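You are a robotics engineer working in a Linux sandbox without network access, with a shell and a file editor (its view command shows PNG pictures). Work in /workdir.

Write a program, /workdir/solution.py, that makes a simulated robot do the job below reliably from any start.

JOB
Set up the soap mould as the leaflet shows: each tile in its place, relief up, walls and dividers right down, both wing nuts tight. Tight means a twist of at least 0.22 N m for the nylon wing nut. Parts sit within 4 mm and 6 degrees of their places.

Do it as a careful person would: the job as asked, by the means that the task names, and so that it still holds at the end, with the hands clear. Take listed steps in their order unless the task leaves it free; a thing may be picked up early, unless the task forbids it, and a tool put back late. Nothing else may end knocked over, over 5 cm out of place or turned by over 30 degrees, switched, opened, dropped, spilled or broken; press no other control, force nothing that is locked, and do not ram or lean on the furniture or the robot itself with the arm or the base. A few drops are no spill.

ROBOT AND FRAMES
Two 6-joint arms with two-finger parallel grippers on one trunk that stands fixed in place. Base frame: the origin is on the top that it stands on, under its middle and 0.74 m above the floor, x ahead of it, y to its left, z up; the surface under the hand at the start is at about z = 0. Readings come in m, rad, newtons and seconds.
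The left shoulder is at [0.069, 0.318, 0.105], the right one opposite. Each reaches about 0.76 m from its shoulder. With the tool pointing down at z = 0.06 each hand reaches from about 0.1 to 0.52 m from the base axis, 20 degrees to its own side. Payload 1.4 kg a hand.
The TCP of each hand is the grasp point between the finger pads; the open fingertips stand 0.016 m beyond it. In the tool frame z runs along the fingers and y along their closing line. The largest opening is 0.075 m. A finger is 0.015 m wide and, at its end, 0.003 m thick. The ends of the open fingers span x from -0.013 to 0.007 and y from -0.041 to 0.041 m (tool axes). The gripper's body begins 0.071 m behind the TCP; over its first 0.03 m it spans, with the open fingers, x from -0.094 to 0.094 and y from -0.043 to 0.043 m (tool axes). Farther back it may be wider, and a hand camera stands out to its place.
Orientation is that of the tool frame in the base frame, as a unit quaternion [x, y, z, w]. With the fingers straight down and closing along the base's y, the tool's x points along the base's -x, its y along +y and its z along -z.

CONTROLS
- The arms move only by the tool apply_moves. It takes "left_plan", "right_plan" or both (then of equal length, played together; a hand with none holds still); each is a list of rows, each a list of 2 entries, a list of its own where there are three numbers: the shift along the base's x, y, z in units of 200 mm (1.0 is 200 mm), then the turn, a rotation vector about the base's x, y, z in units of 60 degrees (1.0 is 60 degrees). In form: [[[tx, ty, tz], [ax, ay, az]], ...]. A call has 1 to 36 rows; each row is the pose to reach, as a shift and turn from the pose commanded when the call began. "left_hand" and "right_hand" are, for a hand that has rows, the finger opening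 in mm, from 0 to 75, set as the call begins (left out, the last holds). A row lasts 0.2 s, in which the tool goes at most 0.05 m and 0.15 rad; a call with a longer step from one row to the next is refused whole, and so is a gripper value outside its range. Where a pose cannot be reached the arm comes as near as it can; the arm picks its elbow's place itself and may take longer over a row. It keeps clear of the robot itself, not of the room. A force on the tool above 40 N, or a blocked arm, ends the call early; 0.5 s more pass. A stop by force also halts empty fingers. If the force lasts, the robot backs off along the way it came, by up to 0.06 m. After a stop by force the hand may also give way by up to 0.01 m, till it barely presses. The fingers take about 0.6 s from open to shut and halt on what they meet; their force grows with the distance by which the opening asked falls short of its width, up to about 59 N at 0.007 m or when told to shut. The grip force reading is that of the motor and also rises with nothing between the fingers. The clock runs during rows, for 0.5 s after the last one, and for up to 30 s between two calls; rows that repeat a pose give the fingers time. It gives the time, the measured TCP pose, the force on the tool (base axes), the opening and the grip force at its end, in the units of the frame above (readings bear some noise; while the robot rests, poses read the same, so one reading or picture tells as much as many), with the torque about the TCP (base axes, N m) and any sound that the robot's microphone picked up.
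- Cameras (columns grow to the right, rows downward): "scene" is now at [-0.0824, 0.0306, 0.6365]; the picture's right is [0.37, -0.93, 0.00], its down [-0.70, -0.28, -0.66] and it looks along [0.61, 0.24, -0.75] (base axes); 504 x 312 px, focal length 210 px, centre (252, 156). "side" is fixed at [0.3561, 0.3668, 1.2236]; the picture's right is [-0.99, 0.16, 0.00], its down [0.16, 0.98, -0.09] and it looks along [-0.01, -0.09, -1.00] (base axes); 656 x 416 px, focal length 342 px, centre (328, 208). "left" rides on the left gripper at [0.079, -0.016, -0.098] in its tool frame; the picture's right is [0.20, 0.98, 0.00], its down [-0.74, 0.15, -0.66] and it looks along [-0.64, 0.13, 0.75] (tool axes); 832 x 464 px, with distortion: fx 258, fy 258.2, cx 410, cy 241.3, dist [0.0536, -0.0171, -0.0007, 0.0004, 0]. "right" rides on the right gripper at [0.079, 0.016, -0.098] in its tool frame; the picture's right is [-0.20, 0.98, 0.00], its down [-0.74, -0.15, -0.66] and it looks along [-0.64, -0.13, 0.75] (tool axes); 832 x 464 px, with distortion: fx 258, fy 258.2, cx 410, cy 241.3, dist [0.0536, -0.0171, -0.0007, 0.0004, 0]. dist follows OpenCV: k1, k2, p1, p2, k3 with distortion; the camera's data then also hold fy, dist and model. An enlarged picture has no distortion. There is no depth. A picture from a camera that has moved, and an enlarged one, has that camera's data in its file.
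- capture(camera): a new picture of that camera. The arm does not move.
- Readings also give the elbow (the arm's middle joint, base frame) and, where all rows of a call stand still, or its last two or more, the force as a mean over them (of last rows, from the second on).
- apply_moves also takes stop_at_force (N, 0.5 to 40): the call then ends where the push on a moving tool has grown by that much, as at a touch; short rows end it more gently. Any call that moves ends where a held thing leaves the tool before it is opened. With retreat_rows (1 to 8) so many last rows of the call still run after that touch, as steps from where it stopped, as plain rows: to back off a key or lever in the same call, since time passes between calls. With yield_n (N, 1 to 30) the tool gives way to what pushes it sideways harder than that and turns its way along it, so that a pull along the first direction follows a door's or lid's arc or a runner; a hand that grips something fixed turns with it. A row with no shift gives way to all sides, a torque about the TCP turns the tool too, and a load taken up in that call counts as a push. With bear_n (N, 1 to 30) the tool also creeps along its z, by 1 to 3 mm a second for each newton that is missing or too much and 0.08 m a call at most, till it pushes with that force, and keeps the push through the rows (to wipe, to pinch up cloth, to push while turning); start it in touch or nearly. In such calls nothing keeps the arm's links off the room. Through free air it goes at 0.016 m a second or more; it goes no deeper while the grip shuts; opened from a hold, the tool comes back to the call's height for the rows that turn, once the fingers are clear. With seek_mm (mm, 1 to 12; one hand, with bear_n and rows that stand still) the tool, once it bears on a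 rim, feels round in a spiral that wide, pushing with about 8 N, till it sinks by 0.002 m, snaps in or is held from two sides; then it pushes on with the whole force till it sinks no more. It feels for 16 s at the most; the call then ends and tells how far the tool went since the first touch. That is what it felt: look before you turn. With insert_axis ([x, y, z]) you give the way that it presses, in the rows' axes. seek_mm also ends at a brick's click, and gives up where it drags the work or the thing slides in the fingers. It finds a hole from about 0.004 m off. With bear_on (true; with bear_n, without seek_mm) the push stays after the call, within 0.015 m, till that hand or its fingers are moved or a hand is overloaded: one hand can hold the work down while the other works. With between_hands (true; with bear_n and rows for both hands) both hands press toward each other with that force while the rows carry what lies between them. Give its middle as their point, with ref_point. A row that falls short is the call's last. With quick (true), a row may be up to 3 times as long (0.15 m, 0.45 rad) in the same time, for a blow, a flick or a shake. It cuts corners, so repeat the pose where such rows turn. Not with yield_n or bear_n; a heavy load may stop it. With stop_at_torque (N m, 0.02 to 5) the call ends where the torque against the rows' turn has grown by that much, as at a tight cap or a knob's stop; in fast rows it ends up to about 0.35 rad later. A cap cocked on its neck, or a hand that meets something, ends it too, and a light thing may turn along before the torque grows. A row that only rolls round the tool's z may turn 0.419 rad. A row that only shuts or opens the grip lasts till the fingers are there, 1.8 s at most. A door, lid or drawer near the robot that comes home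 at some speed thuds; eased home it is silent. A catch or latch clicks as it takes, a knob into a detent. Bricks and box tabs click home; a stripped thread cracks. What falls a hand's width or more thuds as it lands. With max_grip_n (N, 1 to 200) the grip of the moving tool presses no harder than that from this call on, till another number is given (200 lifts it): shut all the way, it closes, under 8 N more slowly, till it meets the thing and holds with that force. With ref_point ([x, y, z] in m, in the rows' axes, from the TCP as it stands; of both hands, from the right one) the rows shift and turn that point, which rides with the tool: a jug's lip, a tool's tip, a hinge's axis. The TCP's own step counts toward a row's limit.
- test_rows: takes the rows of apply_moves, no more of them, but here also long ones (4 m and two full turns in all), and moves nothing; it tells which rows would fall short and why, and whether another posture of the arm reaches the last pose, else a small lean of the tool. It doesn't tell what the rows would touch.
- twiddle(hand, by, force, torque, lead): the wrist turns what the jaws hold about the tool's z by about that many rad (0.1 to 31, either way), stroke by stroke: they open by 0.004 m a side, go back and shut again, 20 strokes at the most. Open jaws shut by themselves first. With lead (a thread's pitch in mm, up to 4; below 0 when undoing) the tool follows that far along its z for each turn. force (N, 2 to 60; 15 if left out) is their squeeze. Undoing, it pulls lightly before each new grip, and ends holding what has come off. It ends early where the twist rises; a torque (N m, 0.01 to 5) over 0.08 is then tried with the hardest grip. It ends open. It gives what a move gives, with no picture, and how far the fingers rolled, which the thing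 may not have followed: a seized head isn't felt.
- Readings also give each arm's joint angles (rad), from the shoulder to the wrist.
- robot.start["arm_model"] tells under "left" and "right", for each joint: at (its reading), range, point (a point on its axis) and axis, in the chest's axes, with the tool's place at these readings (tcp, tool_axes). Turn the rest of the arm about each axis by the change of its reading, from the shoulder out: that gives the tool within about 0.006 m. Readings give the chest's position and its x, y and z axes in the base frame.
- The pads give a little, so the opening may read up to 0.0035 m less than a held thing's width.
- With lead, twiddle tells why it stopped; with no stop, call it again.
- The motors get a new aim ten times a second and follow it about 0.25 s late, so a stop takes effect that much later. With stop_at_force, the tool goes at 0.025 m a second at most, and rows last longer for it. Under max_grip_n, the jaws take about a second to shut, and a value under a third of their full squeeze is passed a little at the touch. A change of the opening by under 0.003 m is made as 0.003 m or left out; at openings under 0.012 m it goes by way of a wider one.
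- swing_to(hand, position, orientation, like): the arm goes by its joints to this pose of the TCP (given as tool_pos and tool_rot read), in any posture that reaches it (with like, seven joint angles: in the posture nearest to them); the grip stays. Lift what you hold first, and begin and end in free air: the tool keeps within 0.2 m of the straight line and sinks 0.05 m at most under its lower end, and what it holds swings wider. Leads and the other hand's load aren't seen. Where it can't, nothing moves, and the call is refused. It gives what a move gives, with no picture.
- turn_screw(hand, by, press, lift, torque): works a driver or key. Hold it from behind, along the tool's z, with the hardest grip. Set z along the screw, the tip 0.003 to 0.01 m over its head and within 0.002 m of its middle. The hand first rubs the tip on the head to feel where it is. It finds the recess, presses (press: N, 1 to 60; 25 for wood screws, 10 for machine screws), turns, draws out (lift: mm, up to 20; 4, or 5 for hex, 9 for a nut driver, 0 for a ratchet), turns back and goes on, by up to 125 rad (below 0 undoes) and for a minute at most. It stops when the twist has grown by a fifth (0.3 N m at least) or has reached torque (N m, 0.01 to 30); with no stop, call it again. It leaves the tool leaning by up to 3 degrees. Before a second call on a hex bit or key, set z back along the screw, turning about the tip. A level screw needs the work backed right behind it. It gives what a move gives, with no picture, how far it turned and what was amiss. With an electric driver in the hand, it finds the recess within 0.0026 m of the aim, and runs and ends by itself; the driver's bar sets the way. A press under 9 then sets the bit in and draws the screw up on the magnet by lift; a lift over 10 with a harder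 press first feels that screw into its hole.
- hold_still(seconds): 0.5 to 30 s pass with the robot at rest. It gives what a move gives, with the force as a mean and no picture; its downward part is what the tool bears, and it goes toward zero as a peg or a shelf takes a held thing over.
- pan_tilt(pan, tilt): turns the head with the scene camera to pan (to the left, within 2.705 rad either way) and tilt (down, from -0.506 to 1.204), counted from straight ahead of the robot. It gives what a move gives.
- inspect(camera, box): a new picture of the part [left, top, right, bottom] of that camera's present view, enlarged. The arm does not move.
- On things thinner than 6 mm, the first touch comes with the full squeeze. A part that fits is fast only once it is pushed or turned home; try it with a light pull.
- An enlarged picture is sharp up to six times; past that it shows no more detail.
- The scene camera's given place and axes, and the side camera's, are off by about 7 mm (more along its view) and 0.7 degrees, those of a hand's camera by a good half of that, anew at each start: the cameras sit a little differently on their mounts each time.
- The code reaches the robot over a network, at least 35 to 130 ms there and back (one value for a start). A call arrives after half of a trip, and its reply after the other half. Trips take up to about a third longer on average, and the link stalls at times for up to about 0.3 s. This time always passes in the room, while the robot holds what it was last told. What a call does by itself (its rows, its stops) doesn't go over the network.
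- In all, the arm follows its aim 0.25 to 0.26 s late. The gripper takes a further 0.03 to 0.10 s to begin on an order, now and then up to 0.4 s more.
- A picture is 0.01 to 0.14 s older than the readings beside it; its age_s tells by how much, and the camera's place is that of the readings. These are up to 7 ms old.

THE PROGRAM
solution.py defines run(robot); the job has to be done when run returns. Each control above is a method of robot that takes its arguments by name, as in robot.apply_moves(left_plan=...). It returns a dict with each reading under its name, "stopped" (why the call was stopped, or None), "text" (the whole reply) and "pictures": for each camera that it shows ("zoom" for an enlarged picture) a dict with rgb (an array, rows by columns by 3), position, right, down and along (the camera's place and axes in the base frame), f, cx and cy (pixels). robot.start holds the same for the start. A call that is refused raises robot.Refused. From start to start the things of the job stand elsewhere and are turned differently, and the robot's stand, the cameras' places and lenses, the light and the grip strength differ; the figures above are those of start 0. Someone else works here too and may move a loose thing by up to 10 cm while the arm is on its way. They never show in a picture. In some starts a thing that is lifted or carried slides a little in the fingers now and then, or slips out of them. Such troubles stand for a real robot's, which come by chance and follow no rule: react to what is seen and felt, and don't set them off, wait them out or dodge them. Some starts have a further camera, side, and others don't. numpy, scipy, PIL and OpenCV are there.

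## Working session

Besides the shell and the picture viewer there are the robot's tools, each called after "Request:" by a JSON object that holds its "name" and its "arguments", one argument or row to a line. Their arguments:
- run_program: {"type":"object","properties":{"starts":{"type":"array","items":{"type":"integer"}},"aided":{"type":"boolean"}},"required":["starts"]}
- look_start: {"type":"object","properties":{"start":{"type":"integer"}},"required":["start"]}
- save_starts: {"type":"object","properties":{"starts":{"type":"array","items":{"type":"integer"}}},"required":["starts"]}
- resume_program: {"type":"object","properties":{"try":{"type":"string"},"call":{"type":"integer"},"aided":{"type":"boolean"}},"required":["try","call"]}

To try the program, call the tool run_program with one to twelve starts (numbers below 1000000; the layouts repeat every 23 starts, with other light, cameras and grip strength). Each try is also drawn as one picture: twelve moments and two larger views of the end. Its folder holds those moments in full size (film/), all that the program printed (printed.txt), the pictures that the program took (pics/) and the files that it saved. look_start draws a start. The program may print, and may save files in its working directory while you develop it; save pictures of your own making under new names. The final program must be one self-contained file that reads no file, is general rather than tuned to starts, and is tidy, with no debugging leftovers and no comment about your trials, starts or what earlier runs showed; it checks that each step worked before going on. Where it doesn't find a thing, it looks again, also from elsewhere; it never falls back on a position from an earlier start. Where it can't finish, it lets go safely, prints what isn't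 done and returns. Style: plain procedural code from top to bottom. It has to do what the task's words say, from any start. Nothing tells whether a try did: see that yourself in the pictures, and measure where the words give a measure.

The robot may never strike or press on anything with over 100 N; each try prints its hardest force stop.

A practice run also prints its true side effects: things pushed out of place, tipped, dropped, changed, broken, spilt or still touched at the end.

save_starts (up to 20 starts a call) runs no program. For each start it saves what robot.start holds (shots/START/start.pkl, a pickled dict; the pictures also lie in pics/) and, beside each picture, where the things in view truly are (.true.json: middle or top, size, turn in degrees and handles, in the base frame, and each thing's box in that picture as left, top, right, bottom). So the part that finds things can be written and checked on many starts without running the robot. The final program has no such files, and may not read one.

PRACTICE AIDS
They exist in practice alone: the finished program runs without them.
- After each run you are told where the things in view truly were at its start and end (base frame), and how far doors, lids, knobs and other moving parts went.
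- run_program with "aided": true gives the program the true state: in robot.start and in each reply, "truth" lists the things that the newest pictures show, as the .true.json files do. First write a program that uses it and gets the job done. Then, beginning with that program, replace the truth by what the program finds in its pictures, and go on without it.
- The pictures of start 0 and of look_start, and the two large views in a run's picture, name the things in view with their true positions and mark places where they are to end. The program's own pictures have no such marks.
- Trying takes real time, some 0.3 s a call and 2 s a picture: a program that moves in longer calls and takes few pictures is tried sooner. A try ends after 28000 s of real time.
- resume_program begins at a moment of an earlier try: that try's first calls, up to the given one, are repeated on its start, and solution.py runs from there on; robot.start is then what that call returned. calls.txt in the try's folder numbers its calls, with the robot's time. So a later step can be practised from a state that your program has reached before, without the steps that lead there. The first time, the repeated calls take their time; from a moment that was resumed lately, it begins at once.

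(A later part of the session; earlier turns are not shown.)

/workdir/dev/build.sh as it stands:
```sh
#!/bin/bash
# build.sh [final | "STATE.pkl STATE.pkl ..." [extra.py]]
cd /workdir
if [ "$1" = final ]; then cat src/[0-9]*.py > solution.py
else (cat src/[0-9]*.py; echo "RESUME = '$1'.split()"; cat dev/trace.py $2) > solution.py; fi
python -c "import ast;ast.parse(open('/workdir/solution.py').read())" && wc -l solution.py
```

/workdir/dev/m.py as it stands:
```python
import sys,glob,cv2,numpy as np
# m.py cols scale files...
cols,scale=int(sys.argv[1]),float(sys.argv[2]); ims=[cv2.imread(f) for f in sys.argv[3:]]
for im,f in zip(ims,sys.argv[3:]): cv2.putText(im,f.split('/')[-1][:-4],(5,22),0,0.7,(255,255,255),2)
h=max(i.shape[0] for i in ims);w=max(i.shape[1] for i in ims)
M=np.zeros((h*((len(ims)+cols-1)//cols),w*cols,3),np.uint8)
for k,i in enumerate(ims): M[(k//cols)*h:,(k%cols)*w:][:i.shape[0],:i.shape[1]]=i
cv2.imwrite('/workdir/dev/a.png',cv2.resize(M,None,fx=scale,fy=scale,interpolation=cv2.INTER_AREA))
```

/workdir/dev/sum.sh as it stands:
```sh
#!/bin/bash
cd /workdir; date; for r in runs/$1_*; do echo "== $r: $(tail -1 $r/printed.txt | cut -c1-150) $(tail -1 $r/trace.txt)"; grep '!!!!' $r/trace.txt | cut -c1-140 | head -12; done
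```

```bash
cd /workdir && dev/sum.sh 071 && wc -l solution.py && diff -r src dev/src_070 && echo same; ls runs | tail -7
```

```text
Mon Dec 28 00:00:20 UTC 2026
== runs/071_start157: The mould is set up. 1032 end real=1450
351 !!!! a wall stands too far in for the end block
== runs/071_start158: The mould is set up. 914 end real=1257
== runs/071_start159: The mould is set up. 879 end real=1249
303 !!!! the block is not where it was seen
== runs/071_start162: The mould is set up. 913 end real=1303
== runs/071_start163: The mould is set up. 1027 end real=1418
== runs/071_start165: The mould is set up. 906 end real=1284
2973 solution.py
same
070_start156
071_start157
071_start158
071_start159
071_start162
071_start163
071_start165
```

```bash
cd /workdir && cat src/4_planning.py
```

```text
# ---------------------------------------------------------------- keeping clear of things

def grid(xs, ys, zs, radius):
    return np.array([(x, y, z, radius) for x in xs for y in ys for z in zs], float) / 1000


def finger_balls():
    """Balls (x, y, z, radius) that cover a finger; y counts outward from its pad."""
    balls = []
    for z in (15.5, 13, 10, 7, 4, 1, -2.5, -6, -10):
        back, thickness = -5 - 0.79 * (16 - z), 3.1 + 0.174 * (16 - z)
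        balls.append(grid(np.linspace(back + 0.5, 7, int((7 - back) / 5) + 2), (0.8, thickness - 0.5), [z], 0.5))
    for z, back, thickness in ((-16, -30, 9), (-23, -34, 12), (-31, -40, 15),
                               (-39, -48, 19), (-47, -58, 23), (-55, -72, 27)):
        balls.append(grid(np.linspace(back + 3, 5, int((7 - back) / 9) + 2), (3.5, thickness - 3), [z], 4.5))
    return np.vstack(balls)


FINGER_BALLS = finger_balls()
PALM_BALLS = np.vstack([grid(np.linspace(-62, -6, 4), np.linspace(-42, 42, 5), [-80], 17),
                        grid([-86], np.linspace(-42, 42, 5), [-73], 17),
                        grid([-44], [0], (-120, -160, -200, -240), 50), grid((15, 35, 55), (-8, 8), [-122], 16)])
FOREARM_BALLS, WRIST_BALLS = grid([0], [0], (0, 70, 130, 190, 252), 48), grid((-58, -30, 0), [0], [74], 36)


def hand_balls(arm, opening):
    camera = grid([83], [-16 * SIDE[arm]], [-103], 25)
    return np.vstack([(FINGER_BALLS + [0, opening / 2, 0, 0]) * [1, k, 1, 1] for k in (-1, 1)] + [PALM_BALLS, camera])


def part_balls(kind, in_hand):
    low, high = SHAPES[kind]["box"] * 1000
    balls = grid(*[np.linspace(a, b, int((b - a) / 12) + 2) for a, b in zip(low, high)], 0)
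    balls[:, :3] = apply(in_hand, balls[:, :3])
    return balls


def block_at(T, box):
    """An obstacle: the box (low corner, high corner) in the frame T."""
    box = np.asarray(box, float)
    T, half = T @ pose(p=box.mean(0)), (box[1] - box[0]) / 2
    extent = np.abs(T[:3, :3]) @ half
    return T, half, T[:3, 3] - extent, T[:3, 3] + extent


ROBOT_BOXES = ([(pose(ry(-0.31), (-0.006, 0, 0.15)), [[-0.08, -0.035, -0.05], [0, 0.035, 0.55]]),
                (pose(), [[-0.05, -0.04, 0], [0.025, 0.04, 0.115]]),
                (pose(), [[-0.05, -0.055, 0], [0.055, 0.055, 0.04]])]
               + [(pose(p=arm_foot(arm)), box) for arm in ARMS
                  for box in ([[-0.05, -0.05, 0], [0.06, 0.05, 0.15]], [[-0.04, -0.1, 0], [0.04, 0.1, 0.022]])])
FINGER_BOXES = np.array([[(-18, 0, 0), (7.5, 6.2, 16)], [(-30.5, 0, -16), (7.5, 9, 0)],
                         [(-45, 0, -36), (8, 19, -16)], [(-74, 0, -60), (8, 29, -36)]]) / 1000
BODY_BOXES = np.array([[(-102, -60, -97), (11, 60, -57)], [(-94, -50, -290), (6, 50, -97)],
                       [(0, -41, -140), (108, 41, -78)]]) / 1000
BENCH, CELL = np.array([[0.03, -0.72], [0.78, 0.92]]), 0.004
UNSEEN = block_at(pose(), [[0.12, -1, 0], [1, 1, 0.085]])


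def hand_blocks(T, opening):
    fingers = [np.sort((box + [0, opening / 2, 0]) * [1, k, 1], 0) for box in FINGER_BOXES for k in (-1, 1)]
    return [block_at(T, box) for box in fingers + list(BODY_BOXES)]


def link_blocks(job, arm, q):
    frames = job["stand"][arm] @ links(arm, q + job["joint_error"][arm])
    return [block_at(T, mask["box"]) for T, mask in zip(frames, (LINK_MASK, LINK_MASK, WRIST_MASK))]


def free_of_clutter(clutter, xy):
    """How far each point lies from the bench's edges and from the things on it that are not part of the job."""
    return sample(clutter, (xy - BENCH[0])[..., ::-1] / CELL)


def obstacles(job, without=()):
    blocks = [block_at(job["stand"]["head"] @ T, box) for T, box in ROBOT_BOXES]
    blocks += job["walls"] + job["low things"] + [UNSEEN] * (not job["calibrated"])
    for name, T in job["poses"].items():
        if name not in without:
            solid = SHAPES[job["kind"][name]]
            boxes = solid["boxes"] if name in ("base", "rack") else [solid["box"]]
            blocks = blocks + [block_at(T, box) for box in boxes]
    return {"blocks": blocks, "clutter": job["clutter"]}


def clearance(poses, balls, around, most=0.04, bench=True):
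    """For each pose, the least gap between the balls that it carries and the bench or the obstacles."""
    points = balls[:, :3] @ poses[:, :3, :3].transpose(0, 2, 1) + poses[:, None, :3, 3]
    radius, height = np.broadcast_to(balls[:, 3], points.shape[:2]), points[..., 2]
    gap = np.minimum((height - radius).min(1), most) if bench else np.full(len(poses), most)
    if "clutter" in around:
        beside = free_of_clutter(around["clutter"], points[..., :2]) + 0.3 * np.maximum(height - 0.08, 0)
        gap = np.minimum(gap, (np.maximum(beside, height - 0.32) - radius).min(1))
    low, high = (points - radius[..., None]).min(1) - most, (points + radius[..., None]).max(1) + most
    for T, half, block_low, block_high in around.get("blocks", []):
        near = np.nonzero((low < block_high).all(1) & (high > block_low).all(1))[0]
        if len(near):
            out = np.abs((points[near] - T[:3, 3]) @ T[:3, :3]) - half
            distance = norm(np.maximum(out, 0)) + np.minimum(out.max(2), 0)
            gap[near] = np.minimum(gap[near], (distance - radius[near]).min(1))
    return gap


def room_for_arm(job, arm, q, around):
    _, fore, wrist = (job["stand"][arm] @ T for T in links(arm, q + job["joint_error"][arm]))
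    return np.minimum(clearance(fore, FOREARM_BALLS, around), clearance(wrist, WRIST_BALLS, around))


def rise(job, arm, q, height):
    """Joint angles that take the tool from q straight up to a height.

    It leans where the wrist would bend to its limit or the elbow would come nearly straight."""
    T = tool_for(job, arm, q)
    lifts = np.arange(0, max(height - T[2, 3], 0.001), 0.01)
    tools = pose(p=np.outer(lifts, [0, 0, 1])) @ T
    for _ in range(12):
        higher = read_and_true_joints(job, arm, tools)[0]
        strain = np.array([higher[..., 3] - Q_HIGH[3] + 0.03, 0.6 * (0.65 - higher[..., 2])]).max(1)
        excess = np.maximum(strain - np.maximum(strain[:, :1] - 3 * lifts, 0), 0).max(0)
        tools[:, :3, :3] = rot(-0.3 * excess[:, None] * rz(-SIDE[arm] * higher[0, :, 0])[:, :, 1]) @ tools[:, :3, :3]
    return np.vstack([q, np.clip(higher[0, 1:], Q_LOW + 0.02, Q_HIGH - 0.02)])


def route(job, arm, start, end, balls, around):
    """A list of joint angles from start to end that goes up, across and down again, and the room along it.

    Each way has a height, how far the arm draws in, and how much of their turn the joints have made at two corners."""
    rng, best = np.random.default_rng(0), None
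    ways = [(height, 0, (0, 1)) for height in (0, 0.07, 0.11, 0.15, 0.19, 0.24, 0.3)]
    ways += [(0.19, 0.5, (0, 1)), (0.3, 0.9, (0, 1))]
    ways += [(rng.uniform(0.1, 0.28), rng.uniform(0, 0.6), np.sort(rng.random((2, 6)), 0)) for _ in range(40)]
    for n, (height, drawn_in, shares) in enumerate(ways):
        up, down = rise(job, arm, start, height), rise(job, arm, end, height)[::-1]
        corners = np.array([up[-1] + share * (down[0] - up[-1]) for share in (0, *shares, 1)])
        corners[1:3, 1:3] += drawn_in * ([-0.5, 1.9] - corners[1:3, 1:3])
        across = [np.linspace(a, b, int(np.abs(b - a).max() / 0.035) + 2) for a, b in zip(corners, corners[1:])]
        path = np.vstack([up, *across, down])
        tools = tool_for(job, arm, path)
        room = np.minimum(clearance(tools, balls, around), room_for_arm(job, arm, path, around))
        gone = np.r_[0, np.cumsum(norm(np.diff(tools[:, :3, 3], axis=0)) + 0.1 * norm(np.diff(path[:, 3:], axis=0)))]
        wanted = np.minimum(0.02, np.minimum(room[0] - 0.002 + 0.2 * gone, room[-1] - 0.002 + 0.2 * (gone[-1] - gone)))
        lack = (wanted - room).max()
        if best is None or lack < best[2] - 0.001:
            best = path, room, lack
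        if best[2] <= (0.001 if n < 8 else 0.005):
            break
    return best[:2]


# ---------------------------------------------------------------- grasps

def grasps_across(kind, axis, box, anchors, angles, least_area):
    """Tool poses in a part's frame that close along axis on the box (mm), the fingertips at the anchors."""
    box, found = np.array(box, float).reshape(3, 2).T / 1000, []
    pad = np.array([(x, 0, z) for z in np.arange(15, -20, -2.0)
                    for x in np.arange(6.5, -5 - 0.79 * (16 - z), -2.0)]) / 1000
    closing, first = np.eye(3)[axis], np.eye(3)[2 if axis < 2 else 0]
    for sign in (-1, 1):
        for angle in angles:
            along = rot(closing * angle) @ -first
            R = np.c_[np.cross(sign * closing, along), sign * closing, along]
            for anchor in anchors(along):
                T = pose(R, np.array(anchor) / 1000 - R @ [0.001, 0, 0.016])
                touch = apply(T, pad)
                touch = touch[((touch >= box[0]) & (touch <= box[1])).all(1)]
                if len(touch) * 4 >= least_area:
                    off_centre = (touch.mean(0) - middle(kind)) * [1, 1, 0.3]
                    span = max(SHAPES[kind]["box"][1] - SHAPES[kind]["box"][0])
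                    cost = 100 / min(len(touch) * 4, 330) + (norm(off_centre) / (0.012 + 0.12 * span)) ** 2
                    found.append((T, box[1, axis] - box[0, axis], cost + 1.5 * (box[1, axis] - box[0, axis] > 0.06)))
    return found


def grasp_table(kind):
    def at(xs, ys, zs):
        return lambda along: [(x, y, z) for x in xs for y in ys for z in zs]

    def on_wings(along):
        (y, z), (way_y, way_z) = np.abs(along[1:]), np.sign(along[1:])
        if z > 0.88:
            return [[0, 0, 15.5] + 7.5 * along]
        return [(0, way_y * (6.3 - 6.2 * z), 15.5 + way_z * 6.2 * y * min(1, 2 * z))]

    def on_edges(xs, reach):
        return lambda along: [(x, np.sign(along[1]) * (reach - 6.3 * abs(along[0])), 25) for x in xs]

    angles = np.radians(np.arange(0, 360, 7.5 if kind == "nut" else 10))
    if kind in TILES:
        box = (-33.5, 33.5, -23.5, 23.5, 0, 13)
        ways = [(1, box, at((-18, 0, 18), [0], (3.8, 6.5, 9.2)), 70),
                (0, box, at([0], (-10, 0, 10), (3.8, 6.5, 9.2)), 70)]
    elif kind == "wall":
        box = (-140, 140, -7, 7, 0, 50)
        ways = [(1, box, at((-85, -60, -18, 0, 18, 60, 85), [0], [25]), 150),
                (2, box, on_edges((-128, -100, -70, -35, 0, 35, 70, 100, 128), 4.5), 90)]
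    elif kind == "block":
        box = (-15, 15, -51, 51, 0, 50)
        ways = [(0, box, at([0], (-30, -15, 0, 15, 30), (18, 25, 32)), 150),
                (2, box, at((-3, 3), (-36, -20, 20, 36), [25]), 150)]
    elif kind == "long divider":
        box = (-111.5, 111.5, -2, 2, 0, 50)
        ways = [(1, box, at((-70, -12, 0, 12, 70), [0], (18, 25, 32)), 150),
                (2, box, on_edges((-100, -80, -58, -12, 12, 58, 80, 100), 1.2), 20)]
    elif kind == "short divider":
        box = (-55.5, 55.5, -2, 2, 0, 50)
        ways = [(1, box, at((-36, -28, -20, -12, 12, 20, 28, 36), [0], (18, 27, 34)), 150),
                (2, box, on_edges((-46, -32, -18, 18, 32, 46), 1.2), 20)]
    elif kind == "cleat":
        box = (-15, 15, -78, 78, 10, 24)
        ways = [(0, box, at([0], (-60, -40, -20, 0, 20, 40, 60), (13, 16, 19)), 90),
                (2, box, at((-5, 5), (-45, -20, 20, 45), [17]), 120)]
    else:
        ways = [(0, (-19, 19, -7, 7, 10, 21), on_wings, 20)]
    found = [g for axis, box, anchors, area in ways for g in grasps_across(kind, axis, box, anchors, angles, area)]
    tools, widths, costs = (np.array(column) for column in zip(*found))
    body = np.vstack([PALM_BALLS] + [hand_balls(arm, 0)[-1:] for arm in ARMS])
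    free = clearance(tools, body, {"blocks": [block_at(pose(), SHAPES[kind]["box"])]}, bench=False) > 0.001
    upright = np.max([-(turn @ tools)[:, 2, 2] for turn in alike(kind)], 0) > 0.75
    return {"tool": tools[free], "width": widths[free], "cost": costs[free], "upright": upright[free]}


GRASPS = {kind: grasp_table(kind) for kind in ENTRY}
BACK_OFF = shift(0, 0, -0.045)


def grasp_at(kind, a, index):
    return {"arm": ARMS[a], "index": index, "tool": GRASPS[kind]["tool"][index], "width": GRASPS[kind]["width"][index]}


def room_for_hand(arm, tools, width, around):
    """The least gap that the hand, open by width, keeps on its way in to each tool pose."""
    return np.min([clearance(tools @ shift(0, 0, -back), hand_balls(arm, width), around, 0.012, False)
                   for back in (0, 0.02, 0.045)], 0)


def jaws_for(arm, T, width, around):
    """How wide to open around a part: about halfway to its neighbours."""
    extras = np.linspace(0.003, 0.018, 11)
    room = np.array([room_for_hand(arm, T[None], width + extra, around)[0] for extra in extras])
    fitting = np.cumprod(room >= np.minimum(room[0] - 0.0003, extras / 6)).sum()
    return min(width + extras[fitting - 1], 0.075)


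def reach_cost(job, arm, tools, lift):
    """What it costs an arm to work at these tool poses and above them; infinite where it cannot."""
    margin = np.min([joints_for(job, arm, T)[1]
                     for T in (tools, shift(0, 0, lift) @ tools, tools @ shift(0, 0, -0.025))], 0)
    lean = np.arccos(np.clip(-tools[..., 2, 2], -1, 1))
    return np.where((margin > 0.025) & (lean < 1.1),
                    0.1 / np.clip(margin + 0.02, 0.01, 0.3) + (lean / 0.6) ** 2, np.inf)


def roll_of(T):
    return np.arctan(T[2, 0] / T[2, 1])


def as_gripped(kind, T):
    """The pose that a part's grasps go by. The hand follows only part of a lying nut's roll onto one wing."""
    if not lies_flat(kind, T):
        return T
    height = 0.0075 + 0.007 * abs(roll_of(T)) - 0.0155 * T[2, 2]
    return pose(T[:3, :3] @ rz(-0.7 * roll_of(T)), np.r_[T[:2, 3], height])


def grasp_costs(job, name, T, around, seat=False, only=None):
    """The cost of each grasp (arms by grasps) for taking or leaving a part at the pose T."""
    kind = job["kind"][name]
    table = GRASPS[kind]
    tools = as_gripped(kind, T) @ table["tool"]
    costs = (np.array([reach_cost(job, arm, tools, ENTRY[kind] + 0.008 if seat else 0.025) for arm in ARMS])
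             + table["cost"] / 2)
    if only is not None:
        costs[~only] = np.inf
    for row, arm in zip(costs, ARMS):
        for width in np.unique(table["width"][np.isfinite(row)]):
            k = np.nonzero(np.isfinite(row) & (table["width"] == width))[0]
            over_bench = clearance(tools[k], hand_balls(arm, width), {}, 0.004)
            room = room_for_hand(arm, tools[k], width, around)
            room = np.minimum(room, room_for_arm(job, arm, joints_for(job, arm, tools[k])[0], around) - 0.006)
            cramped = ((1 if seat else 3) * (1 - room / 0.012) ** 2
                       + 2 * np.maximum(1 - room / 0.0015, 0) + 0.4 * (1 - over_bench / 0.004) ** 2)
            row[k] += np.where(np.minimum(room, over_bench) > 0.0002, cramped, np.inf)
    return costs


def spots_for(kind, rests, around):
    """Free places on the bench for a part: its poses when let go, its poses at rest, and how cramped each place is.

    rests holds pairs of turns, as let go and as at rest."""
< truncated lines 290-326 >
...  table, rests = GRASPS[kind], [(np.eye(3), np.eye(3))]
    if kind == "nut":
        rests = [(rx(a), np.eye(3)) for a in np.radians([-15, 0, 15])] + [(rx(np.pi / 2),) * 2]
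    spots = spots_for(kind, [[R @ turn[:3, :3] for R in pair] for pair in rests for turn in alike(kind)], around)
    if not spots or kind in DIVIDERS:
        return None
    held, rest, cramped = spots
    useful = [np.argsort(row)[:min(np.isfinite(row).sum(), 25)] for row in np.vstack([taking, leaving])]
    common = np.argsort(table["cost"] + 9 * ~table["upright"] * (kind != "nut")
                        + np.random.default_rng(0).random(len(table["cost"])))
    for more, most_moves in ((0, 2), (200, 4)):
        k = np.unique(np.concatenate(useful + [common[:more]]))
        put, take = (np.vstack([bench_costs(job, kind, poses[n:n + 100], k) for n in range(0, len(poses), 100)])
                     for poses in (held, rest))
        to_go = leaving[:, k]
        for _ in range(1, most_moves):
            onward = take + to_go
            total = (taking[:, k] + put).min((1, 2)) + onward.min((1, 2)) + cramped
            best = {"cost": np.inf}
            for n in np.argsort(total)[:40]:
                if best["cost"] <= total[n] + 1.0:
                    break
                only = np.zeros(taking.shape, bool)
                only[:, k] = np.isfinite(onward[n])
                after = (grasp_costs(job, name, rest[n], around, only=only)[:, k] + to_go).min()
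                first = taking + grasp_costs(job, name, held[n], around, only=np.isfinite(taking))
                if first.min() + after + cramped[n] < best["cost"]:
                    grasp = grasp_at(kind, *np.unravel_index(first.argmin(), first.shape))
                    best = {"name": name, "grasp": grasp, "goal": held[n], "cost": first.min() + after + cramped[n]}
            if "name" in best:
                return best
            to_go = (put + (onward.min((1, 2)) + cramped)[:, None, None]).min(0)
    return None


def bench_costs(job, kind, poses, k):
    """The costs (poses by arms by grasps) of the grasps k for a part on the bench, as if nothing stood near it."""
    tools, over_bench = np.array([as_gripped(kind, T) for T in poses])[:, None] @ GRASPS[kind]["tool"][k], {}
    tilts = [tuple(np.round(T[2], 4)) for T in poses]
    for tilt, row in zip(tilts, tools):
        if tilt not in over_bench:
            over_bench[tilt] = np.where(clearance(row, hand_balls("left", 0.05), {}) > 0.0002,
                                        GRASPS[kind]["cost"][k] / 2, np.inf)
    return np.stack([reach_cost(job, arm, tools, 0.025) + [over_bench[tilt] for tilt in tilts] for arm in ARMS], 1)


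HAND_OVER_GAP, HAND_OVER_BACK = 0.02, 0.07


def room_between_hands(kind, given, k):
    """How near two hands come when one, with each of the grasps k, takes a part from the other's grasp."""
    tools, widths, room = GRASPS[kind]["tool"][k], GRASPS[kind]["width"][k], np.full(len(k), 0.03)
    for width in np.unique(widths):
        n = widths == width
        for back in shift(0, 0, 0), shift(0, 0, -HAND_OVER_BACK / 2), shift(0, 0, -HAND_OVER_BACK):
            coming = clearance(tools[n] @ back, hand_balls(other_arm(given["arm"]), min(width + HAND_OVER_GAP, 0.075)),
                               {"blocks": hand_blocks(given["tool"], given["width"])}, 0.03, False)
            going = clearance(inv(tools[n]) @ given["tool"] @ back,
                              hand_balls(given["arm"], min(given["width"] + HAND_OVER_GAP, 0.075)),
                              {"blocks": hand_blocks(pose(), width)}, 0.03, False)
            room[n] = np.min([room[n], coming, going], 0)
    return room


def margin_to_meet(job, arm, tools):
    return np.minimum(joints_for(job, arm, tools)[1], joints_for(job, arm, tools @ shift(0, 0, -HAND_OVER_BACK))[1])


def room_to_meet(job, tools, around):
    """The least gap that both arms keep from each other's links and all else, at these tool poses or drawn back."""
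    room = []
    for arm in ARMS:
        other, poses = other_arm(arm), np.array([tools[arm], tools[arm] @ shift(0, 0, -HAND_OVER_BACK)])
        near = dict(around, blocks=around["blocks"] + link_blocks(job, other, joints_for(job, other, tools[other])[0]))
        room += [clearance(poses, hand_balls(arm, 0.06), near),
                 room_for_arm(job, arm, joints_for(job, arm, poses)[0], near)]
    return np.min(room)


def plan_by_way_of_other_hand(job, name, taking, leaving, around):
    """A move that passes a part from hand to hand in the air, so that it can be turned any way; or None."""
    kind, rng = job["kind"][name], np.random.default_rng(job["setbacks"])
    table, options = GRASPS[kind], []
    onward = np.minimum(leaving, np.where(table["upright"], 12 + table["cost"], np.inf))
    airborne = pose(Rotation.random(12000, rng).as_matrix(),
                    rng.uniform((0.18, -0.25, 0.08), (0.46, 0.3, 0.26), (12000, 3)))
    reached = [airborne[margin_to_meet(job, arm, airborne) > 0.12] for arm in ARMS]
    for flat in np.argsort((taking + 2.5 * rng.random(taking.shape)).ravel())[:min(np.isfinite(taking).sum(), 20)]:
        a, g = np.unravel_index(flat, taking.shape)
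        given = grasp_at(kind, a, g)
        k = np.argsort(onward[1 - a] + rng.random(len(onward[0])))[:min(np.isfinite(onward[1 - a]).sum(), 160)]
        room = room_between_hands(kind, given, k)
        k, room = k[room > 0.007][:40], room[room > 0.007][:40]
        goals = reached[a] @ inv(given["tool"])
        margin = np.minimum(margin_to_meet(job, ARMS[1 - a], goals[:, None] @ table["tool"][k]),
                            margin_to_meet(job, ARMS[a], reached[a])[:, None])
        centre = goals[:, :3, :3] @ middle(kind) + goals[:, :3, 3]
        over_mould = np.clip(1.6 - norm(apply(inv(job["poses"]["base"]), centre)[:, :2] / [0.2, 0.12]), 0, 1)
        cost = (np.where(margin > 0.08, 0.3 / np.clip(margin, 0.01, 0.4), np.inf)
                + (12 * centre[:, 2] + 2 * over_mould)[:, None])
        cost += taking[a, g] + onward[1 - a, k] + 3 * (1 - room / 0.03) ** 2
        best = np.unravel_index(np.argsort(cost.ravel())[:min(np.isfinite(cost).sum(), 60)], cost.shape)
        for n, m in zip(*best):
            taken = grasp_at(kind, 1 - a, k[m])
            options.append({"name": name, "grasp": given, "goal": goals[n], "next grasp": taken, "cost": cost[n, m]})
    for plan in sorted(options, key=lambda plan: plan["cost"]):
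        tools = {grasp["arm"]: plan["goal"] @ grasp["tool"] for grasp in (plan["grasp"], plan["next grasp"])}
        room_for_part = clearance(plan["goal"][None], part_balls(kind, pose()), around)[0]
        if room_for_part > 0.025 and room_to_meet(job, tools, around) > 0.022:
            return plan
    return None


def rough_grasp(job, name):
    """Any grip, askew if need be, on a part that lies too far off or too awkwardly for a proper one; or None."""
    kind, T, rng, n = job["kind"][name], job["poses"][name], np.random.default_rng(job["setbacks"]), 30000
    half = np.ptp(SHAPES[kind]["box"], axis=0) / 2
    narrow = T[:3, :3].T[half < 0.035]
    closing = np.vstack([rng.choice(np.vstack([narrow, -narrow]), n // 3),
                         rz(rng.uniform(0, 2 * np.pi, n - n // 3))[:, 1]])
    down = closing * closing[:, 2:] - [0, 0, 1] + 1e-9
    along = np.einsum("nij,nj->ni", rot(closing * rng.uniform(-1.1, 1.1, (n, 1))), down / norm(down)[:, None])
    tips, across = rng.uniform(-1, 1, (n, 3)) * np.maximum(0.8 * half, half - 0.006), closing @ T[:3, :3] + 1e-9
    ends = np.sort([(-half - tips) / across, (half - tips) / across], 0)
    tips = apply(T, middle(kind) + tips + across * (ends[0].max(1) + ends[1].min(1))[:, None] / 2)
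    R = np.stack([np.cross(closing, along), closing, along], -1)
    tools = pose(R, tips - R @ [0.001, 0, 0.016])
    skew = np.arccos(np.minimum(np.abs(closing @ narrow.T).max(1), 1))
    off_centre = norm(tips - 0.008 * along - apply(T, middle(kind)))
    across_corner = ends[0].argmax(1) != ends[1].argmin(1)
    fitness = (skew / 0.4) ** 2 + (off_centre / (0.005 + 0.25 * half.max())) ** 2 + 5 * across_corner
    fitness[tips[:, 2] < 0.0015 + 0.0063 * np.abs(R[:, 2, 0])] = np.inf
    around, on_part, best = obstacles(job), inv(as_gripped(kind, T)) @ tools, {"cost": np.inf}
    for arm, extra in zip(ARMS, shunned(job, kind, on_part)):
        costs = fitness + extra + reach_cost(job, arm, tools, 0.025)
        k = np.argsort(costs)[:min(np.isfinite(costs).sum(), 500)]
        for width in (0.025, 0.045, 0.06, 0.075) if len(k) else ():
            room = np.minimum(room_for_hand(arm, tools[k], width, around),
                              room_for_arm(job, arm, joints_for(job, arm, tools[k])[0], around))
            clear = (room > 0.001) & (clearance(tools[k], hand_balls(arm, width), {}) > 0.0003)
            cost = np.where(clear, costs[k] + 5 * (1 - np.minimum(room / 0.006, 1)) ** 2, np.inf)
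            if cost.min() < best["cost"]:
                tool = on_part[k[cost.argmin()]]
                best = {"arm": arm, "index": None, "tool": tool, "width": width - 0.003, "cost": cost.min()}
    return best if "arm" in best else None


def plan_slide(job, name):
    """A move in which shut fingers bear on a tile and slide it over the bench to where it can be gripped; or None."""
    kind, T, around, best = job["kind"][name], job["poses"][name], obstacles(job, [name]), {"cost": np.inf}
    if kind not in TILES or levelled(kind, T)[1] > 0.003 or job["nudged"].count(name) > 1:
        return None
    yaw, lean, roll = np.random.default_rng(job["setbacks"]).uniform(0, (2 * np.pi, 1, 2 * np.pi), (20000, 3)).T
    R, top = rz(yaw) @ ry(lean) @ rz(roll) @ DOWN, outline(job, name)[:, 2].max()
    tip = np.einsum("nij,nj->ni", R, [0.001, 0, 0.016] - np.sign(R[:, 2]) * [0.006, 0.003, 0])
    for arm in ARMS:
        inward = (arm_foot(arm) - T[:3, 3])[:2]
        tools, balls = pose(R, np.r_[T[:2, 3] + 0.008 * inward / norm(inward), top] - tip), hand_balls(arm, 0)
        costs = reach_cost(job, arm, tools, 0.025)
        k = np.argsort(costs)[:min(np.isfinite(costs).sum(), 1000)]
        room = np.minimum(room_for_hand(arm, tools[k], 0, around), clearance(tools[k], balls, {}) - 0.003)
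        k = k[np.argsort(costs[k] + 8 * np.maximum(1 - room / 0.012, 0) ** 2)[:min((room > 0.002).sum(), 40)]]
        for way in rz(np.arange(24) * np.pi / 12)[:, :, 0] if len(k) else ():
            slides = pose(p=np.outer(np.linspace(0, 0.14, 8), way))
            room = clearance(slides @ T, part_balls(kind, pose()), around, bench=False)
            if room.min() < min(room[0], 0.01) - 0.001:
                continue
            path = (slides[:, None] @ tools[k]).reshape(-1, 4, 4)
            q, margin = joints_for(job, arm, path)
            gap = np.minimum(clearance(path, balls, around, bench=False), room_for_arm(job, arm, q, around))
            cramped = np.where((gap > 0.002) & (margin > 0.025), 8 * np.maximum(1 - gap / 0.02, 0) ** 2, np.inf)
            cost = costs[k] + cramped.reshape(len(slides), -1).max(0) + (1 - room[1:].min() / 0.04) ** 2
            if cost.min() < best["cost"]:
                cost += grasp_costs(job, name, slides[-1] @ T, around).min()
            if cost.min() < best["cost"]:
                grasp = {"arm": arm, "index": None, "tool": inv(T) @ tools[k[cost.argmin()]], "width": 0}
                best = {"name": name, "grasp": grasp, "slide": slides[-1], "cost": cost.min()}
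    return best if "name" in best else None


def plan_aside(job, name, grasp):
    """A move that lays a part at a free place within easy reach, if possible much as it is turned now; or None."""
    kind, T, arm, around = job["kind"][name], job["poses"][name], grasp["arm"], obstacles(job, [name])
    level = levelled(kind, T)[0][:3, :3]
    choices = [[(level, level), (T[:3, :3], level)]]
    choices += [[(R @ turn[:3, :3],) * 2 for turn in alike(kind)] for R in rest_turns(kind)]
    for held, rest, cramped in filter(None, (spots_for(kind, rests, around) for rests in choices)):
        tools = np.array([as_gripped(kind, goal) for goal in held]) @ grasp["tool"]
        centre, let_go_at = (poses[:, :3, :3] @ middle(kind) + poses[:, :3, 3] for poses in (rest, held))
        cost = reach_cost(job, arm, tools, 0.025) + 2 * cramped + 20 * (let_go_at - centre)[:, 2]
        cost += 4 * norm(centre - T[:3, 3]) + 40 * np.maximum(np.abs(norm(centre - arm_foot(arm)) - 0.3) - 0.06, 0)
        cost[clearance(tools, hand_balls(arm, grasp["width"]), {}) < -0.003] = np.inf
        for k in np.argsort(cost)[:np.isfinite(cost).sum()]:
            q = joints_for(job, arm, tools[k:k + 1])[0]
            if min(room_for_hand(arm, tools[k:k + 1], 0.075, around)[0], room_for_arm(job, arm, q, around)[0]) > 0.008:
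                return {"name": name, "grasp": grasp, "goal": held[k], "cost": cost[k], "rough": True}
    return None


def plan_move(job, names, seats):
    """The best next move for one of the named parts toward one of the seats (kind, pose on the base), or None."""
    options, known, held = [], {}, job["held"]
    for name in names:
        kind, around = job["kind"][name], obstacles(job, [name])
        extra = shunned(job, kind, GRASPS[kind]["tool"])
        taking = extra + (np.inf if held else grasp_costs(job, name, job["poses"][name], around))
        if held and held["index"] is not None and held["setbacks"] < 2:
            taking[ARMS.index(held["arm"]), held["index"]] = 0
        for n in [n for n, (other, _) in enumerate(seats) if other == kind]:
            known[n] = known.get(n) or seat_costs(job, name, seats[n][1], around)
            goals, leaving = known[n]
            total = taking + leaving
            k, a, g = np.unravel_index(total.argmin(), total.shape)
            plan = {"name": name, "grasp": grasp_at(kind, a, g),
                    "goal": goals[k], "seat": seats[n][1], "cost": total.min()}
            options.append((plan, taking, leaving.min(0) + extra, around))
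    options = [option for option in options if np.isfinite(option[1].min() + option[2].min())]
    options.sort(key=lambda option: (option[0]["cost"], option[1].min() + option[2].min()))
    for plan, taking, leaving, around in options:
        detour = plan["cost"] > 9 and plan_by_way_of_bench(job, plan["name"], taking, leaving, around)
        if detour and detour["cost"] / 2 + 2 < plan["cost"]:
            return detour
        if np.isfinite(plan["cost"]):
            return plan
    for plan, taking, leaving, around in options:
        plan = plan_by_way_of_other_hand(job, plan["name"], taking, leaving, around)
        if plan:
            return plan
    for name in names:
        plan = not held and plan_slide(job, name)
        grasp = not plan and (held or rough_grasp(job, name) or rough_grasp({**job, "low things": []}, name))
        plan = plan or grasp and plan_aside(job, name, grasp)
        if plan:
            return plan
    return None
```

```bash
cd /workdir && dev/build.sh final && awk 'length>120' solution.py | wc -l && grep -n -i -E "open\(|pickle|imwrite|truth|debug|trace|RESUME|TODO|start [0-9]|import " solution.py; grep -n "print(" solution.py; python - <<'E'
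import ast,re
src=open('solution.py').read(); t=ast.parse(src)
names=[]
for n in t.body:
    if isinstance(n,(ast.FunctionDef,ast.ClassDef)): names.append(n.name)
    elif isinstance(n,ast.Assign):
        for g in n.targets: names+=[x.id for x in ast.walk(g) if isinstance(x,ast.Name)]
used=[x.id for x in ast.walk(t) if isinstance(x,ast.Name) and isinstance(x.ctx,ast.Load)]
print('unused:',[n for n in names if n not in used]); print('twice:',{n for n in names if names.count(n)>1})
for f in [n for n in t.body if isinstance(n,ast.FunctionDef)]:
    loads={x.id for x in ast.walk(f) if isinstance(x,ast.Name) and isinstance(x.ctx,ast.Load)}
    stores={x.id for x in ast.walk(f) if isinstance(x,ast.Name) and isinstance(x.ctx,ast.Store)}|{a.arg for a in f.args.args}
    if stores-loads-{'_'}: print(f.name,stores-loads-{'_'})
E
grep -n "^ *#" solution.py | cut -c1-150
```

```text
2793 solution.py
0
5:import cv2
6:import numpy as np
7:from scipy.optimize import least_squares
8:from scipy.spatial import ConvexHull
9:from scipy.spatial.transform import Rotation
2765:            print("Setback:", setback)
2784:        print("Setback:", setback)
2787:    print("Not done: " + "; ".join(undone) if undone else "The mould is set up.")
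unused: ['run']
twice: set()
12:# ---------------------------------------------------------------- poses
88:# ---------------------------------------------------------------- the arms
165:# ---------------------------------------------------------------- shapes, made of convex solids
277:# The leaflet's steps. Each lists (kind, pose on the base); the tile pattern looks the same from either long side.
278:# A nut is listed where it rests on its stud before the thread takes.
289:# The heights over its seat at which a part meets an edge of the mould and may catch.
353:# ---------------------------------------------------------------- fitting shapes to pictures
605:# ---------------------------------------------------------------- keeping clear of things
753:# ---------------------------------------------------------------- grasps
923:# ---------------------------------------------------------------- planning a move
924:# A plan names a part, a grasp and a goal. There the part goes into a seat, to the other hand or onto the bench.
1165:# ---------------------------------------------------------------- moving
1352:# ---------------------------------------------------------------- looking
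1504:# Spots in a part's grooves, slots or recess, which look different from what lies beside them.
1530:# ---------------------------------------------------------------- finding things on the bench
1532:# How each material differs from the bench in the picture (see opponent): lit from above, and in the shade.
1773:# ---------------------------------------------------------------- calibrating the arms and cameras on the parts
1908:# ---------------------------------------------------------------- finding a part that has fallen or been moved
2059:# ---------------------------------------------------------------- taking and placing
2387:# ---------------------------------------------------------------- screwing a nut down
2389:# Half open, the fingers straddle the nut's hub and push both wings round; wide open, they clear the wings.
2577:# ---------------------------------------------------------------- the job
```

Request:
{"name": "run_program", "arguments": {
  "starts": [4605,4606,4608,4609,4610,4612]
}}

```text
start 4605: the program ran to its end; ended at 1628 s after 928 calls; force stops 0; side effects: none; picture: runs/072_start4605/film.png
truly, at the start (base frame, m): mould base middle [0.339, 0.239, 0.047], turned -88.0 degrees; flower tile middle [0.48, 0.088, 0.007], turned 0.0 degrees; sun tile middle [0.53, -0.058, 0.007], turned -11.0 degrees; leaf tile middle [0.3, -0.191, 0.007], turned -31.0 degrees; leaf tile middle [0.515, 0.02, 0.007], turned 0.0 degrees; sun tile middle [0.401, 0.016, 0.007], turned 19.0 degrees; flower tile middle [0.508, -0.146, 0.007], turned 16.0 degrees; long divider middle [0.425, 0.521, 0.03], turned 2.0 degrees; side wall middle [0.424, 0.437, 0.025], turned 0.0 degrees; end block middle [0.303, -0.062, 0.025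], turned 142.0 degrees; short divider middle [0.354, 0.567, 0.03], turned 2.0 degrees; clamp cleat middle [0.32, 0.657, 0.012], turned -97.0 degrees; side wall middle [0.38, 0.47, 0.025], turned 0.0 degrees; end block middle [0.521, -0.281, 0.025], turned -135.0 degrees; short divider middle [0.494, 0.571, 0.03], turned 2.0 degrees; clamp cleat middle [0.495, 0.63, 0.012], turned -90.0 degrees
truly, at the end (base frame, m): mould base middle [0.338, 0.24, 0.047], turned -88.0 degrees; flower tile middle [0.31, 0.312, 0.025], turned -88.0 degrees; sun tile middle [0.312, 0.239, 0.025], turned -88.0 degrees; leaf tile middle [0.314, 0.166, 0.025], turned -88.0 degrees; leaf tile middle [0.363, 0.314, 0.025], turned 92.0 degrees; sun tile middle [0.365, 0.24, 0.025], turned 92.0 degrees; flower tile middle [0.367, 0.167, 0.025], turned -88.0 degrees; long divider middle [0.34, 0.238, 0.043], turned -88.0 degrees; side wall middle [0.397, 0.241, 0.043], turned -88.0 degrees; end block middle [0.343, 0.117, 0.043], turned -88.0 degrees; short divider middle [0.34, 0.202, 0.043], turned 2.0 degrees; clamp cleat middle [0.335, 0.362, 0.07], turned -88.0 degrees; side wall middle [0.28, 0.237, 0.043], turned 92.0 degrees; end block middle [0.335, 0.363, 0.043], turned 92.0 degrees; short divider middle [0.339, 0.275, 0.043], turned 2.0 degrees; clamp cleat middle [0.342, 0.118, 0.07], turned -90.0 degrees
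Setback: the sun is not where it was seen
The mould is set up.

start 4606: the program ran to its end; ended at 1661 s after 981 calls; force stops 0; side effects: none; picture: runs/072_start4606/film.png
truly, at the start (base frame, m): mould base middle [0.253, -0.042, 0.047], turned -11.0 degrees; flower tile middle [0.274, -0.223, 0.007], turned -180.0 degrees; sun tile middle [0.554, -0.277, 0.007], turned 138.0 degrees; leaf tile middle [0.381, -0.351, 0.007], turned 76.0 degrees; leaf tile middle [0.476, -0.175, 0.007], turned 84.0 degrees; sun tile middle [0.386, -0.255, 0.007], turned 21.0 degrees; flower tile middle [0.534, -0.396, 0.007], turned 98.0 degrees; long divider middle [0.342, 0.311, 0.03], turned 0.0 degrees; side wall middle [0.393, 0.159, 0.025], turned -17.0 degrees; end block middle [0.337, -0.472, 0.025], turned 166.0 degrees; short divider middle [0.272, 0.359, 0.03], turned 0.0 degrees; clamp cleat middle [0.372, 0.502, 0.012], turned -37.0 degrees; side wall middle [0.342, 0.252, 0.025], turned 4.0 degrees; end block middle [0.23, -0.33, 0.025], turned 66.0 degrees; short divider middle [0.412, 0.359, 0.03], turned 0.0 degrees; clamp cleat middle [0.517, 0.422, 0.012], turned -7.0 degrees
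truly, at the end (base frame, m): mould base middle [0.254, -0.042, 0.047], turned -11.0 degrees; flower tile middle [0.177, -0.054, 0.025], turned 169.0 degrees; sun tile middle [0.259, -0.016, 0.025], turned 168.0 degrees; leaf tile middle [0.187, -0.002, 0.025], turned -11.0 degrees; leaf tile middle [0.32, -0.083, 0.025], turned -11.0 degrees; sun tile middle [0.248, -0.068, 0.025], turned -11.0 degrees; flower tile middle [0.33, -0.031, 0.025], turned 169.0 degrees; long divider middle [0.253, -0.042, 0.043], turned -11.0 degrees; side wall middle [0.242, -0.099, 0.043], turned 168.0 degrees; end block middle [0.133, -0.017, 0.043], turned 169.0 degrees; short divider middle [0.217, -0.035, 0.043], turned -101.0 degrees; clamp cleat middle [0.133, -0.018, 0.07], turned 168.0 degrees; side wall middle [0.265, 0.016, 0.043], turned -11.0 degrees; end block middle [0.374, -0.066, 0.043], turned -11.0 degrees; short divider middle [0.289, -0.05, 0.043], turned -101.0 degrees; clamp cleat middle [0.373, -0.066, 0.07], turned 168.0 degrees
The mould is set up.

start 4608: the program ran to its end; ended at 1718 s after 1032 calls; force stops 0; side effects: none; picture: runs/072_start4608/film.png
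truly, at the start (base frame, m): mould base middle [0.27, -0.026, 0.047], turned 169.0 degrees; flower tile middle [0.5, -0.128, 0.007], turned 20.0 degrees; sun tile middle [0.433, -0.261, 0.007], turned 100.0 degrees; leaf tile middle [0.384, -0.486, 0.007], turned -8.0 degrees; leaf tile middle [0.515, -0.28, 0.007], turned 0.0 degrees; sun tile middle [0.46, -0.363, 0.007], turned 11.0 degrees; flower tile middle [0.539, -0.45, 0.007], turned 36.0 degrees; long divider middle [0.343, 0.234, 0.03], turned 0.0 degrees; side wall middle [0.373, 0.119, 0.025], turned -4.0 degrees; end block middle [0.329, -0.354, 0.025], turned 173.0 degrees; short divider middle [0.273, 0.283, 0.03], turned 0.0 degrees; clamp cleat middle [0.294, 0.44, 0.012], turned 166.0 degrees; side wall middle [0.291, 0.17, 0.025], turned -5.0 degrees; end block middle [0.202, -0.335, 0.025], turned 124.0 degrees; short divider middle [0.413, 0.282, 0.03], turned 0.0 degrees; clamp cleat middle [0.445, 0.416, 0.012], turned -156.0 degrees
truly, at the end (base frame, m): mould base middle [0.27, -0.026, 0.047], turned 168.0 degrees; flower tile middle [0.347, -0.015, 0.025], turned -11.0 degrees; sun tile middle [0.275, 0.0, 0.025], turned -11.0 degrees; leaf tile middle [0.204, 0.015, 0.025], turned -11.0 degrees; leaf tile middle [0.336, -0.067, 0.025], turned -12.0 degrees; sun tile middle [0.264, -0.052, 0.025], turned -11.0 degrees; flower tile middle [0.193, -0.038, 0.025], turned -11.0 degrees; long divider middle [0.269, -0.027, 0.043], turned -12.0 degrees; side wall middle [0.281, 0.032, 0.043], turned -12.0 degrees; end block middle [0.15, -0.002, 0.043], turned 168.0 degrees; short divider middle [0.233, -0.02, 0.043], turned -101.0 degrees; clamp cleat middle [0.149, -0.001, 0.07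], turned -12.0 degrees; side wall middle [0.258, -0.084, 0.043], turned 168.0 degrees; end block middle [0.391, -0.051, 0.043], turned -11.0 degrees; short divider middle [0.305, -0.035, 0.043], turned -101.0 degrees; clamp cleat middle [0.39, -0.051, 0.07], turned 169.0 degrees
The mould is set up.

start 4609: the program ran to its end; ended at 1598 s after 868 calls; force stops 0; side effects: none; picture: runs/072_start4609/film.png
truly, at the start (base frame, m): mould base middle [0.267, 0.027, 0.047], turned 55.0 degrees; flower tile middle [0.415, -0.18, 0.007], turned 0.0 degrees; sun tile middle [0.501, -0.266, 0.007], turned 3.0 degrees; leaf tile middle [0.279, -0.217, 0.007], turned 39.0 degrees; leaf tile middle [0.521, -0.185, 0.007], turned -7.0 degrees; sun tile middle [0.383, -0.262, 0.007], turned 38.0 degrees; flower tile middle [0.496, -0.356, 0.007], turned -37.0 degrees; long divider middle [0.353, 0.323, 0.03], turned 7.0 degrees; side wall middle [0.335, 0.231, 0.025], turned 1.0 degrees; end block middle [0.231, -0.383, 0.025], turned 45.0 degrees; short divider middle [0.278, 0.362, 0.03], turned 7.0 degrees; clamp cleat middle [0.232, 0.495, 0.012], turned -139.0 degrees; side wall middle [0.38, 0.27, 0.025], turned 0.0 degrees; end block middle [0.438, -0.539, 0.025], turned 154.0 degrees; short divider middle [0.417, 0.38, 0.03], turned 7.0 degrees; clamp cleat middle [0.469, 0.478, 0.012], turned -125.0 degrees
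truly, at the end (base frame, m): mould base middle [0.266, 0.028, 0.047], turned 55.0 degrees; flower tile middle [0.246, -0.047, 0.025], turned 55.0 degrees; sun tile middle [0.244, 0.043, 0.025], turned 55.0 degrees; leaf tile middle [0.202, -0.016, 0.025], turned 55.0 degrees; leaf tile middle [0.33, 0.073, 0.025], turned 55.0 degrees; sun tile middle [0.288, 0.013, 0.025], turned 55.0 degrees; flower tile middle [0.286, 0.103, 0.025], turned 55.0 degrees; long divider middle [0.265, 0.027, 0.043], turned 55.0 degrees; side wall middle [0.314, -0.006, 0.043], turned -125.0 degrees; end block middle [0.196, -0.073, 0.043], turned -125.0 degrees; short divider middle [0.287, 0.057, 0.043], turned -35.0 degrees; clamp cleat middle [0.336, 0.129, 0.07], turned 54.0 degrees; side wall middle [0.218, 0.062, 0.043], turned 55.0 degrees; end block middle [0.337, 0.129, 0.043], turned 55.0 degrees; short divider middle [0.245, -0.003, 0.043], turned -35.0 degrees; clamp cleat middle [0.197, -0.072, 0.07], turned -125.0 degrees
The mould is set up.

start 4610: the program ran to its end; ended at 1671 s after 962 calls; force stops 0; side effects: none; picture: runs/072_start4610/film.png
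truly, at the start (base frame, m): mould base middle [0.273, 0.107, 0.047], turned -48.0 degrees; flower tile middle [0.38, -0.132, 0.007], turned -134.0 degrees; sun tile middle [0.533, -0.169, 0.007], turned -3.0 degrees; leaf tile middle [0.443, -0.289, 0.007], turned 149.0 degrees; leaf tile middle [0.491, -0.072, 0.007], turned 29.0 degrees; sun tile middle [0.299, -0.257, 0.007], turned -14.0 degrees; flower tile middle [0.561, -0.287, 0.007], turned -88.0 degrees; long divider middle [0.356, 0.416, 0.03], turned 6.0 degrees; side wall middle [0.406, 0.318, 0.025], turned -3.0 degrees; end block middle [0.195, -0.123, 0.025], turned 119.0 degrees; short divider middle [0.282, 0.457, 0.03], turned 6.0 degrees; clamp cleat middle [0.098, 0.494, 0.012], turned 129.0 degrees; side wall middle [0.367, 0.361, 0.025], turned 2.0 degrees; end block middle [0.24, -0.381, 0.025], turned 146.0 degrees; short divider middle [0.421, 0.471, 0.03], turned 6.0 degrees; clamp cleat middle [0.454, 0.574, 0.012], turned -96.0 degrees
truly, at the end (base frame, m): mould base middle [0.272, 0.105, 0.047], turned -49.0 degrees; flower tile middle [0.204, 0.143, 0.025], turned -49.0 degrees; sun tile middle [0.293, 0.122, 0.025], turned -49.0 degrees; leaf tile middle [0.3, 0.032, 0.025], turned -49.0 degrees; leaf tile middle [0.245, 0.177, 0.025], turned 131.0 degrees; sun tile middle [0.252, 0.087, 0.025], turned -49.0 degrees; flower tile middle [0.34, 0.067, 0.025], turned 131.0 degrees; long divider middle [0.272, 0.105, 0.043], turned -49.0 degrees; side wall middle [0.227, 0.067, 0.043], turned 131.0 degrees; end block middle [0.192, 0.197, 0.043], turned 130.0 degrees; short divider middle [0.248, 0.132, 0.043], turned 41.0 degrees; clamp cleat middle [0.191, 0.198, 0.07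], turned 130.0 degrees; side wall middle [0.316, 0.143, 0.043], turned -49.0 degrees; end block middle [0.352, 0.011, 0.043], turned -48.0 degrees; short divider middle [0.296, 0.077, 0.043], turned 41.0 degrees; clamp cleat middle [0.353, 0.011, 0.07], turned -49.0 degrees
Setback: the sun slipped out of the fingers
Setback: the fingers do not get around the cleat
Setback: the nut is not where it was seen
The mould is set up.

start 4612: the program ran to its end; ended at 1469 s after 897 calls; force stops 0; side effects: none; picture: runs/072_start4612/film.png
truly, at the start (base frame, m): mould base middle [0.238, -0.005, 0.047], turned 180.0 degrees; flower tile middle [0.349, -0.163, 0.007], turned 128.0 degrees; sun tile middle [0.53, -0.267, 0.007], turned -1.0 degrees; leaf tile middle [0.255, -0.319, 0.007], turned -13.0 degrees; leaf tile middle [0.462, -0.175, 0.007], turned 6.0 degrees; sun tile middle [0.256, -0.203, 0.007], turned 71.0 degrees; flower tile middle [0.615, -0.257, 0.007], turned 91.0 degrees; long divider middle [0.315, 0.323, 0.03], turned 8.0 degrees; side wall middle [0.239, 0.161, 0.025], turned -16.0 degrees; end block middle [0.256, -0.414, 0.025], turned 68.0 degrees; short divider middle [0.24, 0.361, 0.03], turned 8.0 degrees; clamp cleat middle [0.203, 0.487, 0.012], turned -85.0 degrees; side wall middle [0.354, 0.248, 0.025], turned 2.0 degrees; end block middle [0.411, -0.46, 0.025], turned 67.0 degrees; short divider middle [0.378, 0.38, 0.03], turned 8.0 degrees; clamp cleat middle [0.388, 0.474, 0.012], turned -107.0 degrees
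truly, at the end (base frame, m): mould base middle [0.239, -0.005, 0.047], turned 180.0 degrees; flower tile middle [0.166, -0.031, 0.025], turned 0.0 degrees; sun tile middle [0.238, -0.031, 0.025], turned 0.0 degrees; leaf tile middle [0.166, 0.022, 0.025], turned 0.0 degrees; leaf tile middle [0.311, -0.032, 0.025], turned 0.0 degrees; sun tile middle [0.239, 0.022, 0.025], turned 0.0 degrees; flower tile middle [0.311, 0.021, 0.025], turned 0.0 degrees; long divider middle [0.237, -0.005, 0.043], turned 0.0 degrees; side wall middle [0.238, 0.054, 0.043], turned 0.0 degrees; end block middle [0.361, -0.005, 0.043], turned 1.0 degrees; short divider middle [0.201, -0.005, 0.043], turned -90.0 degrees; clamp cleat middle [0.116, -0.004, 0.07], turned 180.0 degrees; side wall middle [0.238, -0.064, 0.043], turned 180.0 degrees; end block middle [0.115, -0.004, 0.043], turned 180.0 degrees; short divider middle [0.275, -0.006, 0.043], turned -90.0 degrees; clamp cleat middle [0.361, -0.005, 0.07], turned 180.0 degrees
The mould is set up.
```

```bash
cd /workdir; ls runs/072_start4605 | head; tail -12 runs/072_start4605/calls.txt | cut -c1-260; ls runs/072_start4605/pics | tail -6; python dev/m.py 3 0.8 runs/072_*/film/11_*.png
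```

```text
calls.txt
film
film.png
pics
printed.txt
solution.py
917 1612.4 s apply_moves
918 1613.9 s apply_moves
919 1614.9 s apply_moves
920 1616.0 s apply_moves
921 1617.0 s apply_moves
922 1618.6 s apply_moves
923 1620.4 s apply_moves
924 1621.3 s apply_moves
925 1621.4 s inspect
926 1622.9 s apply_moves
927 1627.1 s apply_moves
928 1627.8 s swing_to
962_zoom.json
962_zoom.png
969_zoom.json
969_zoom.png
982_zoom.json
982_zoom.png
```

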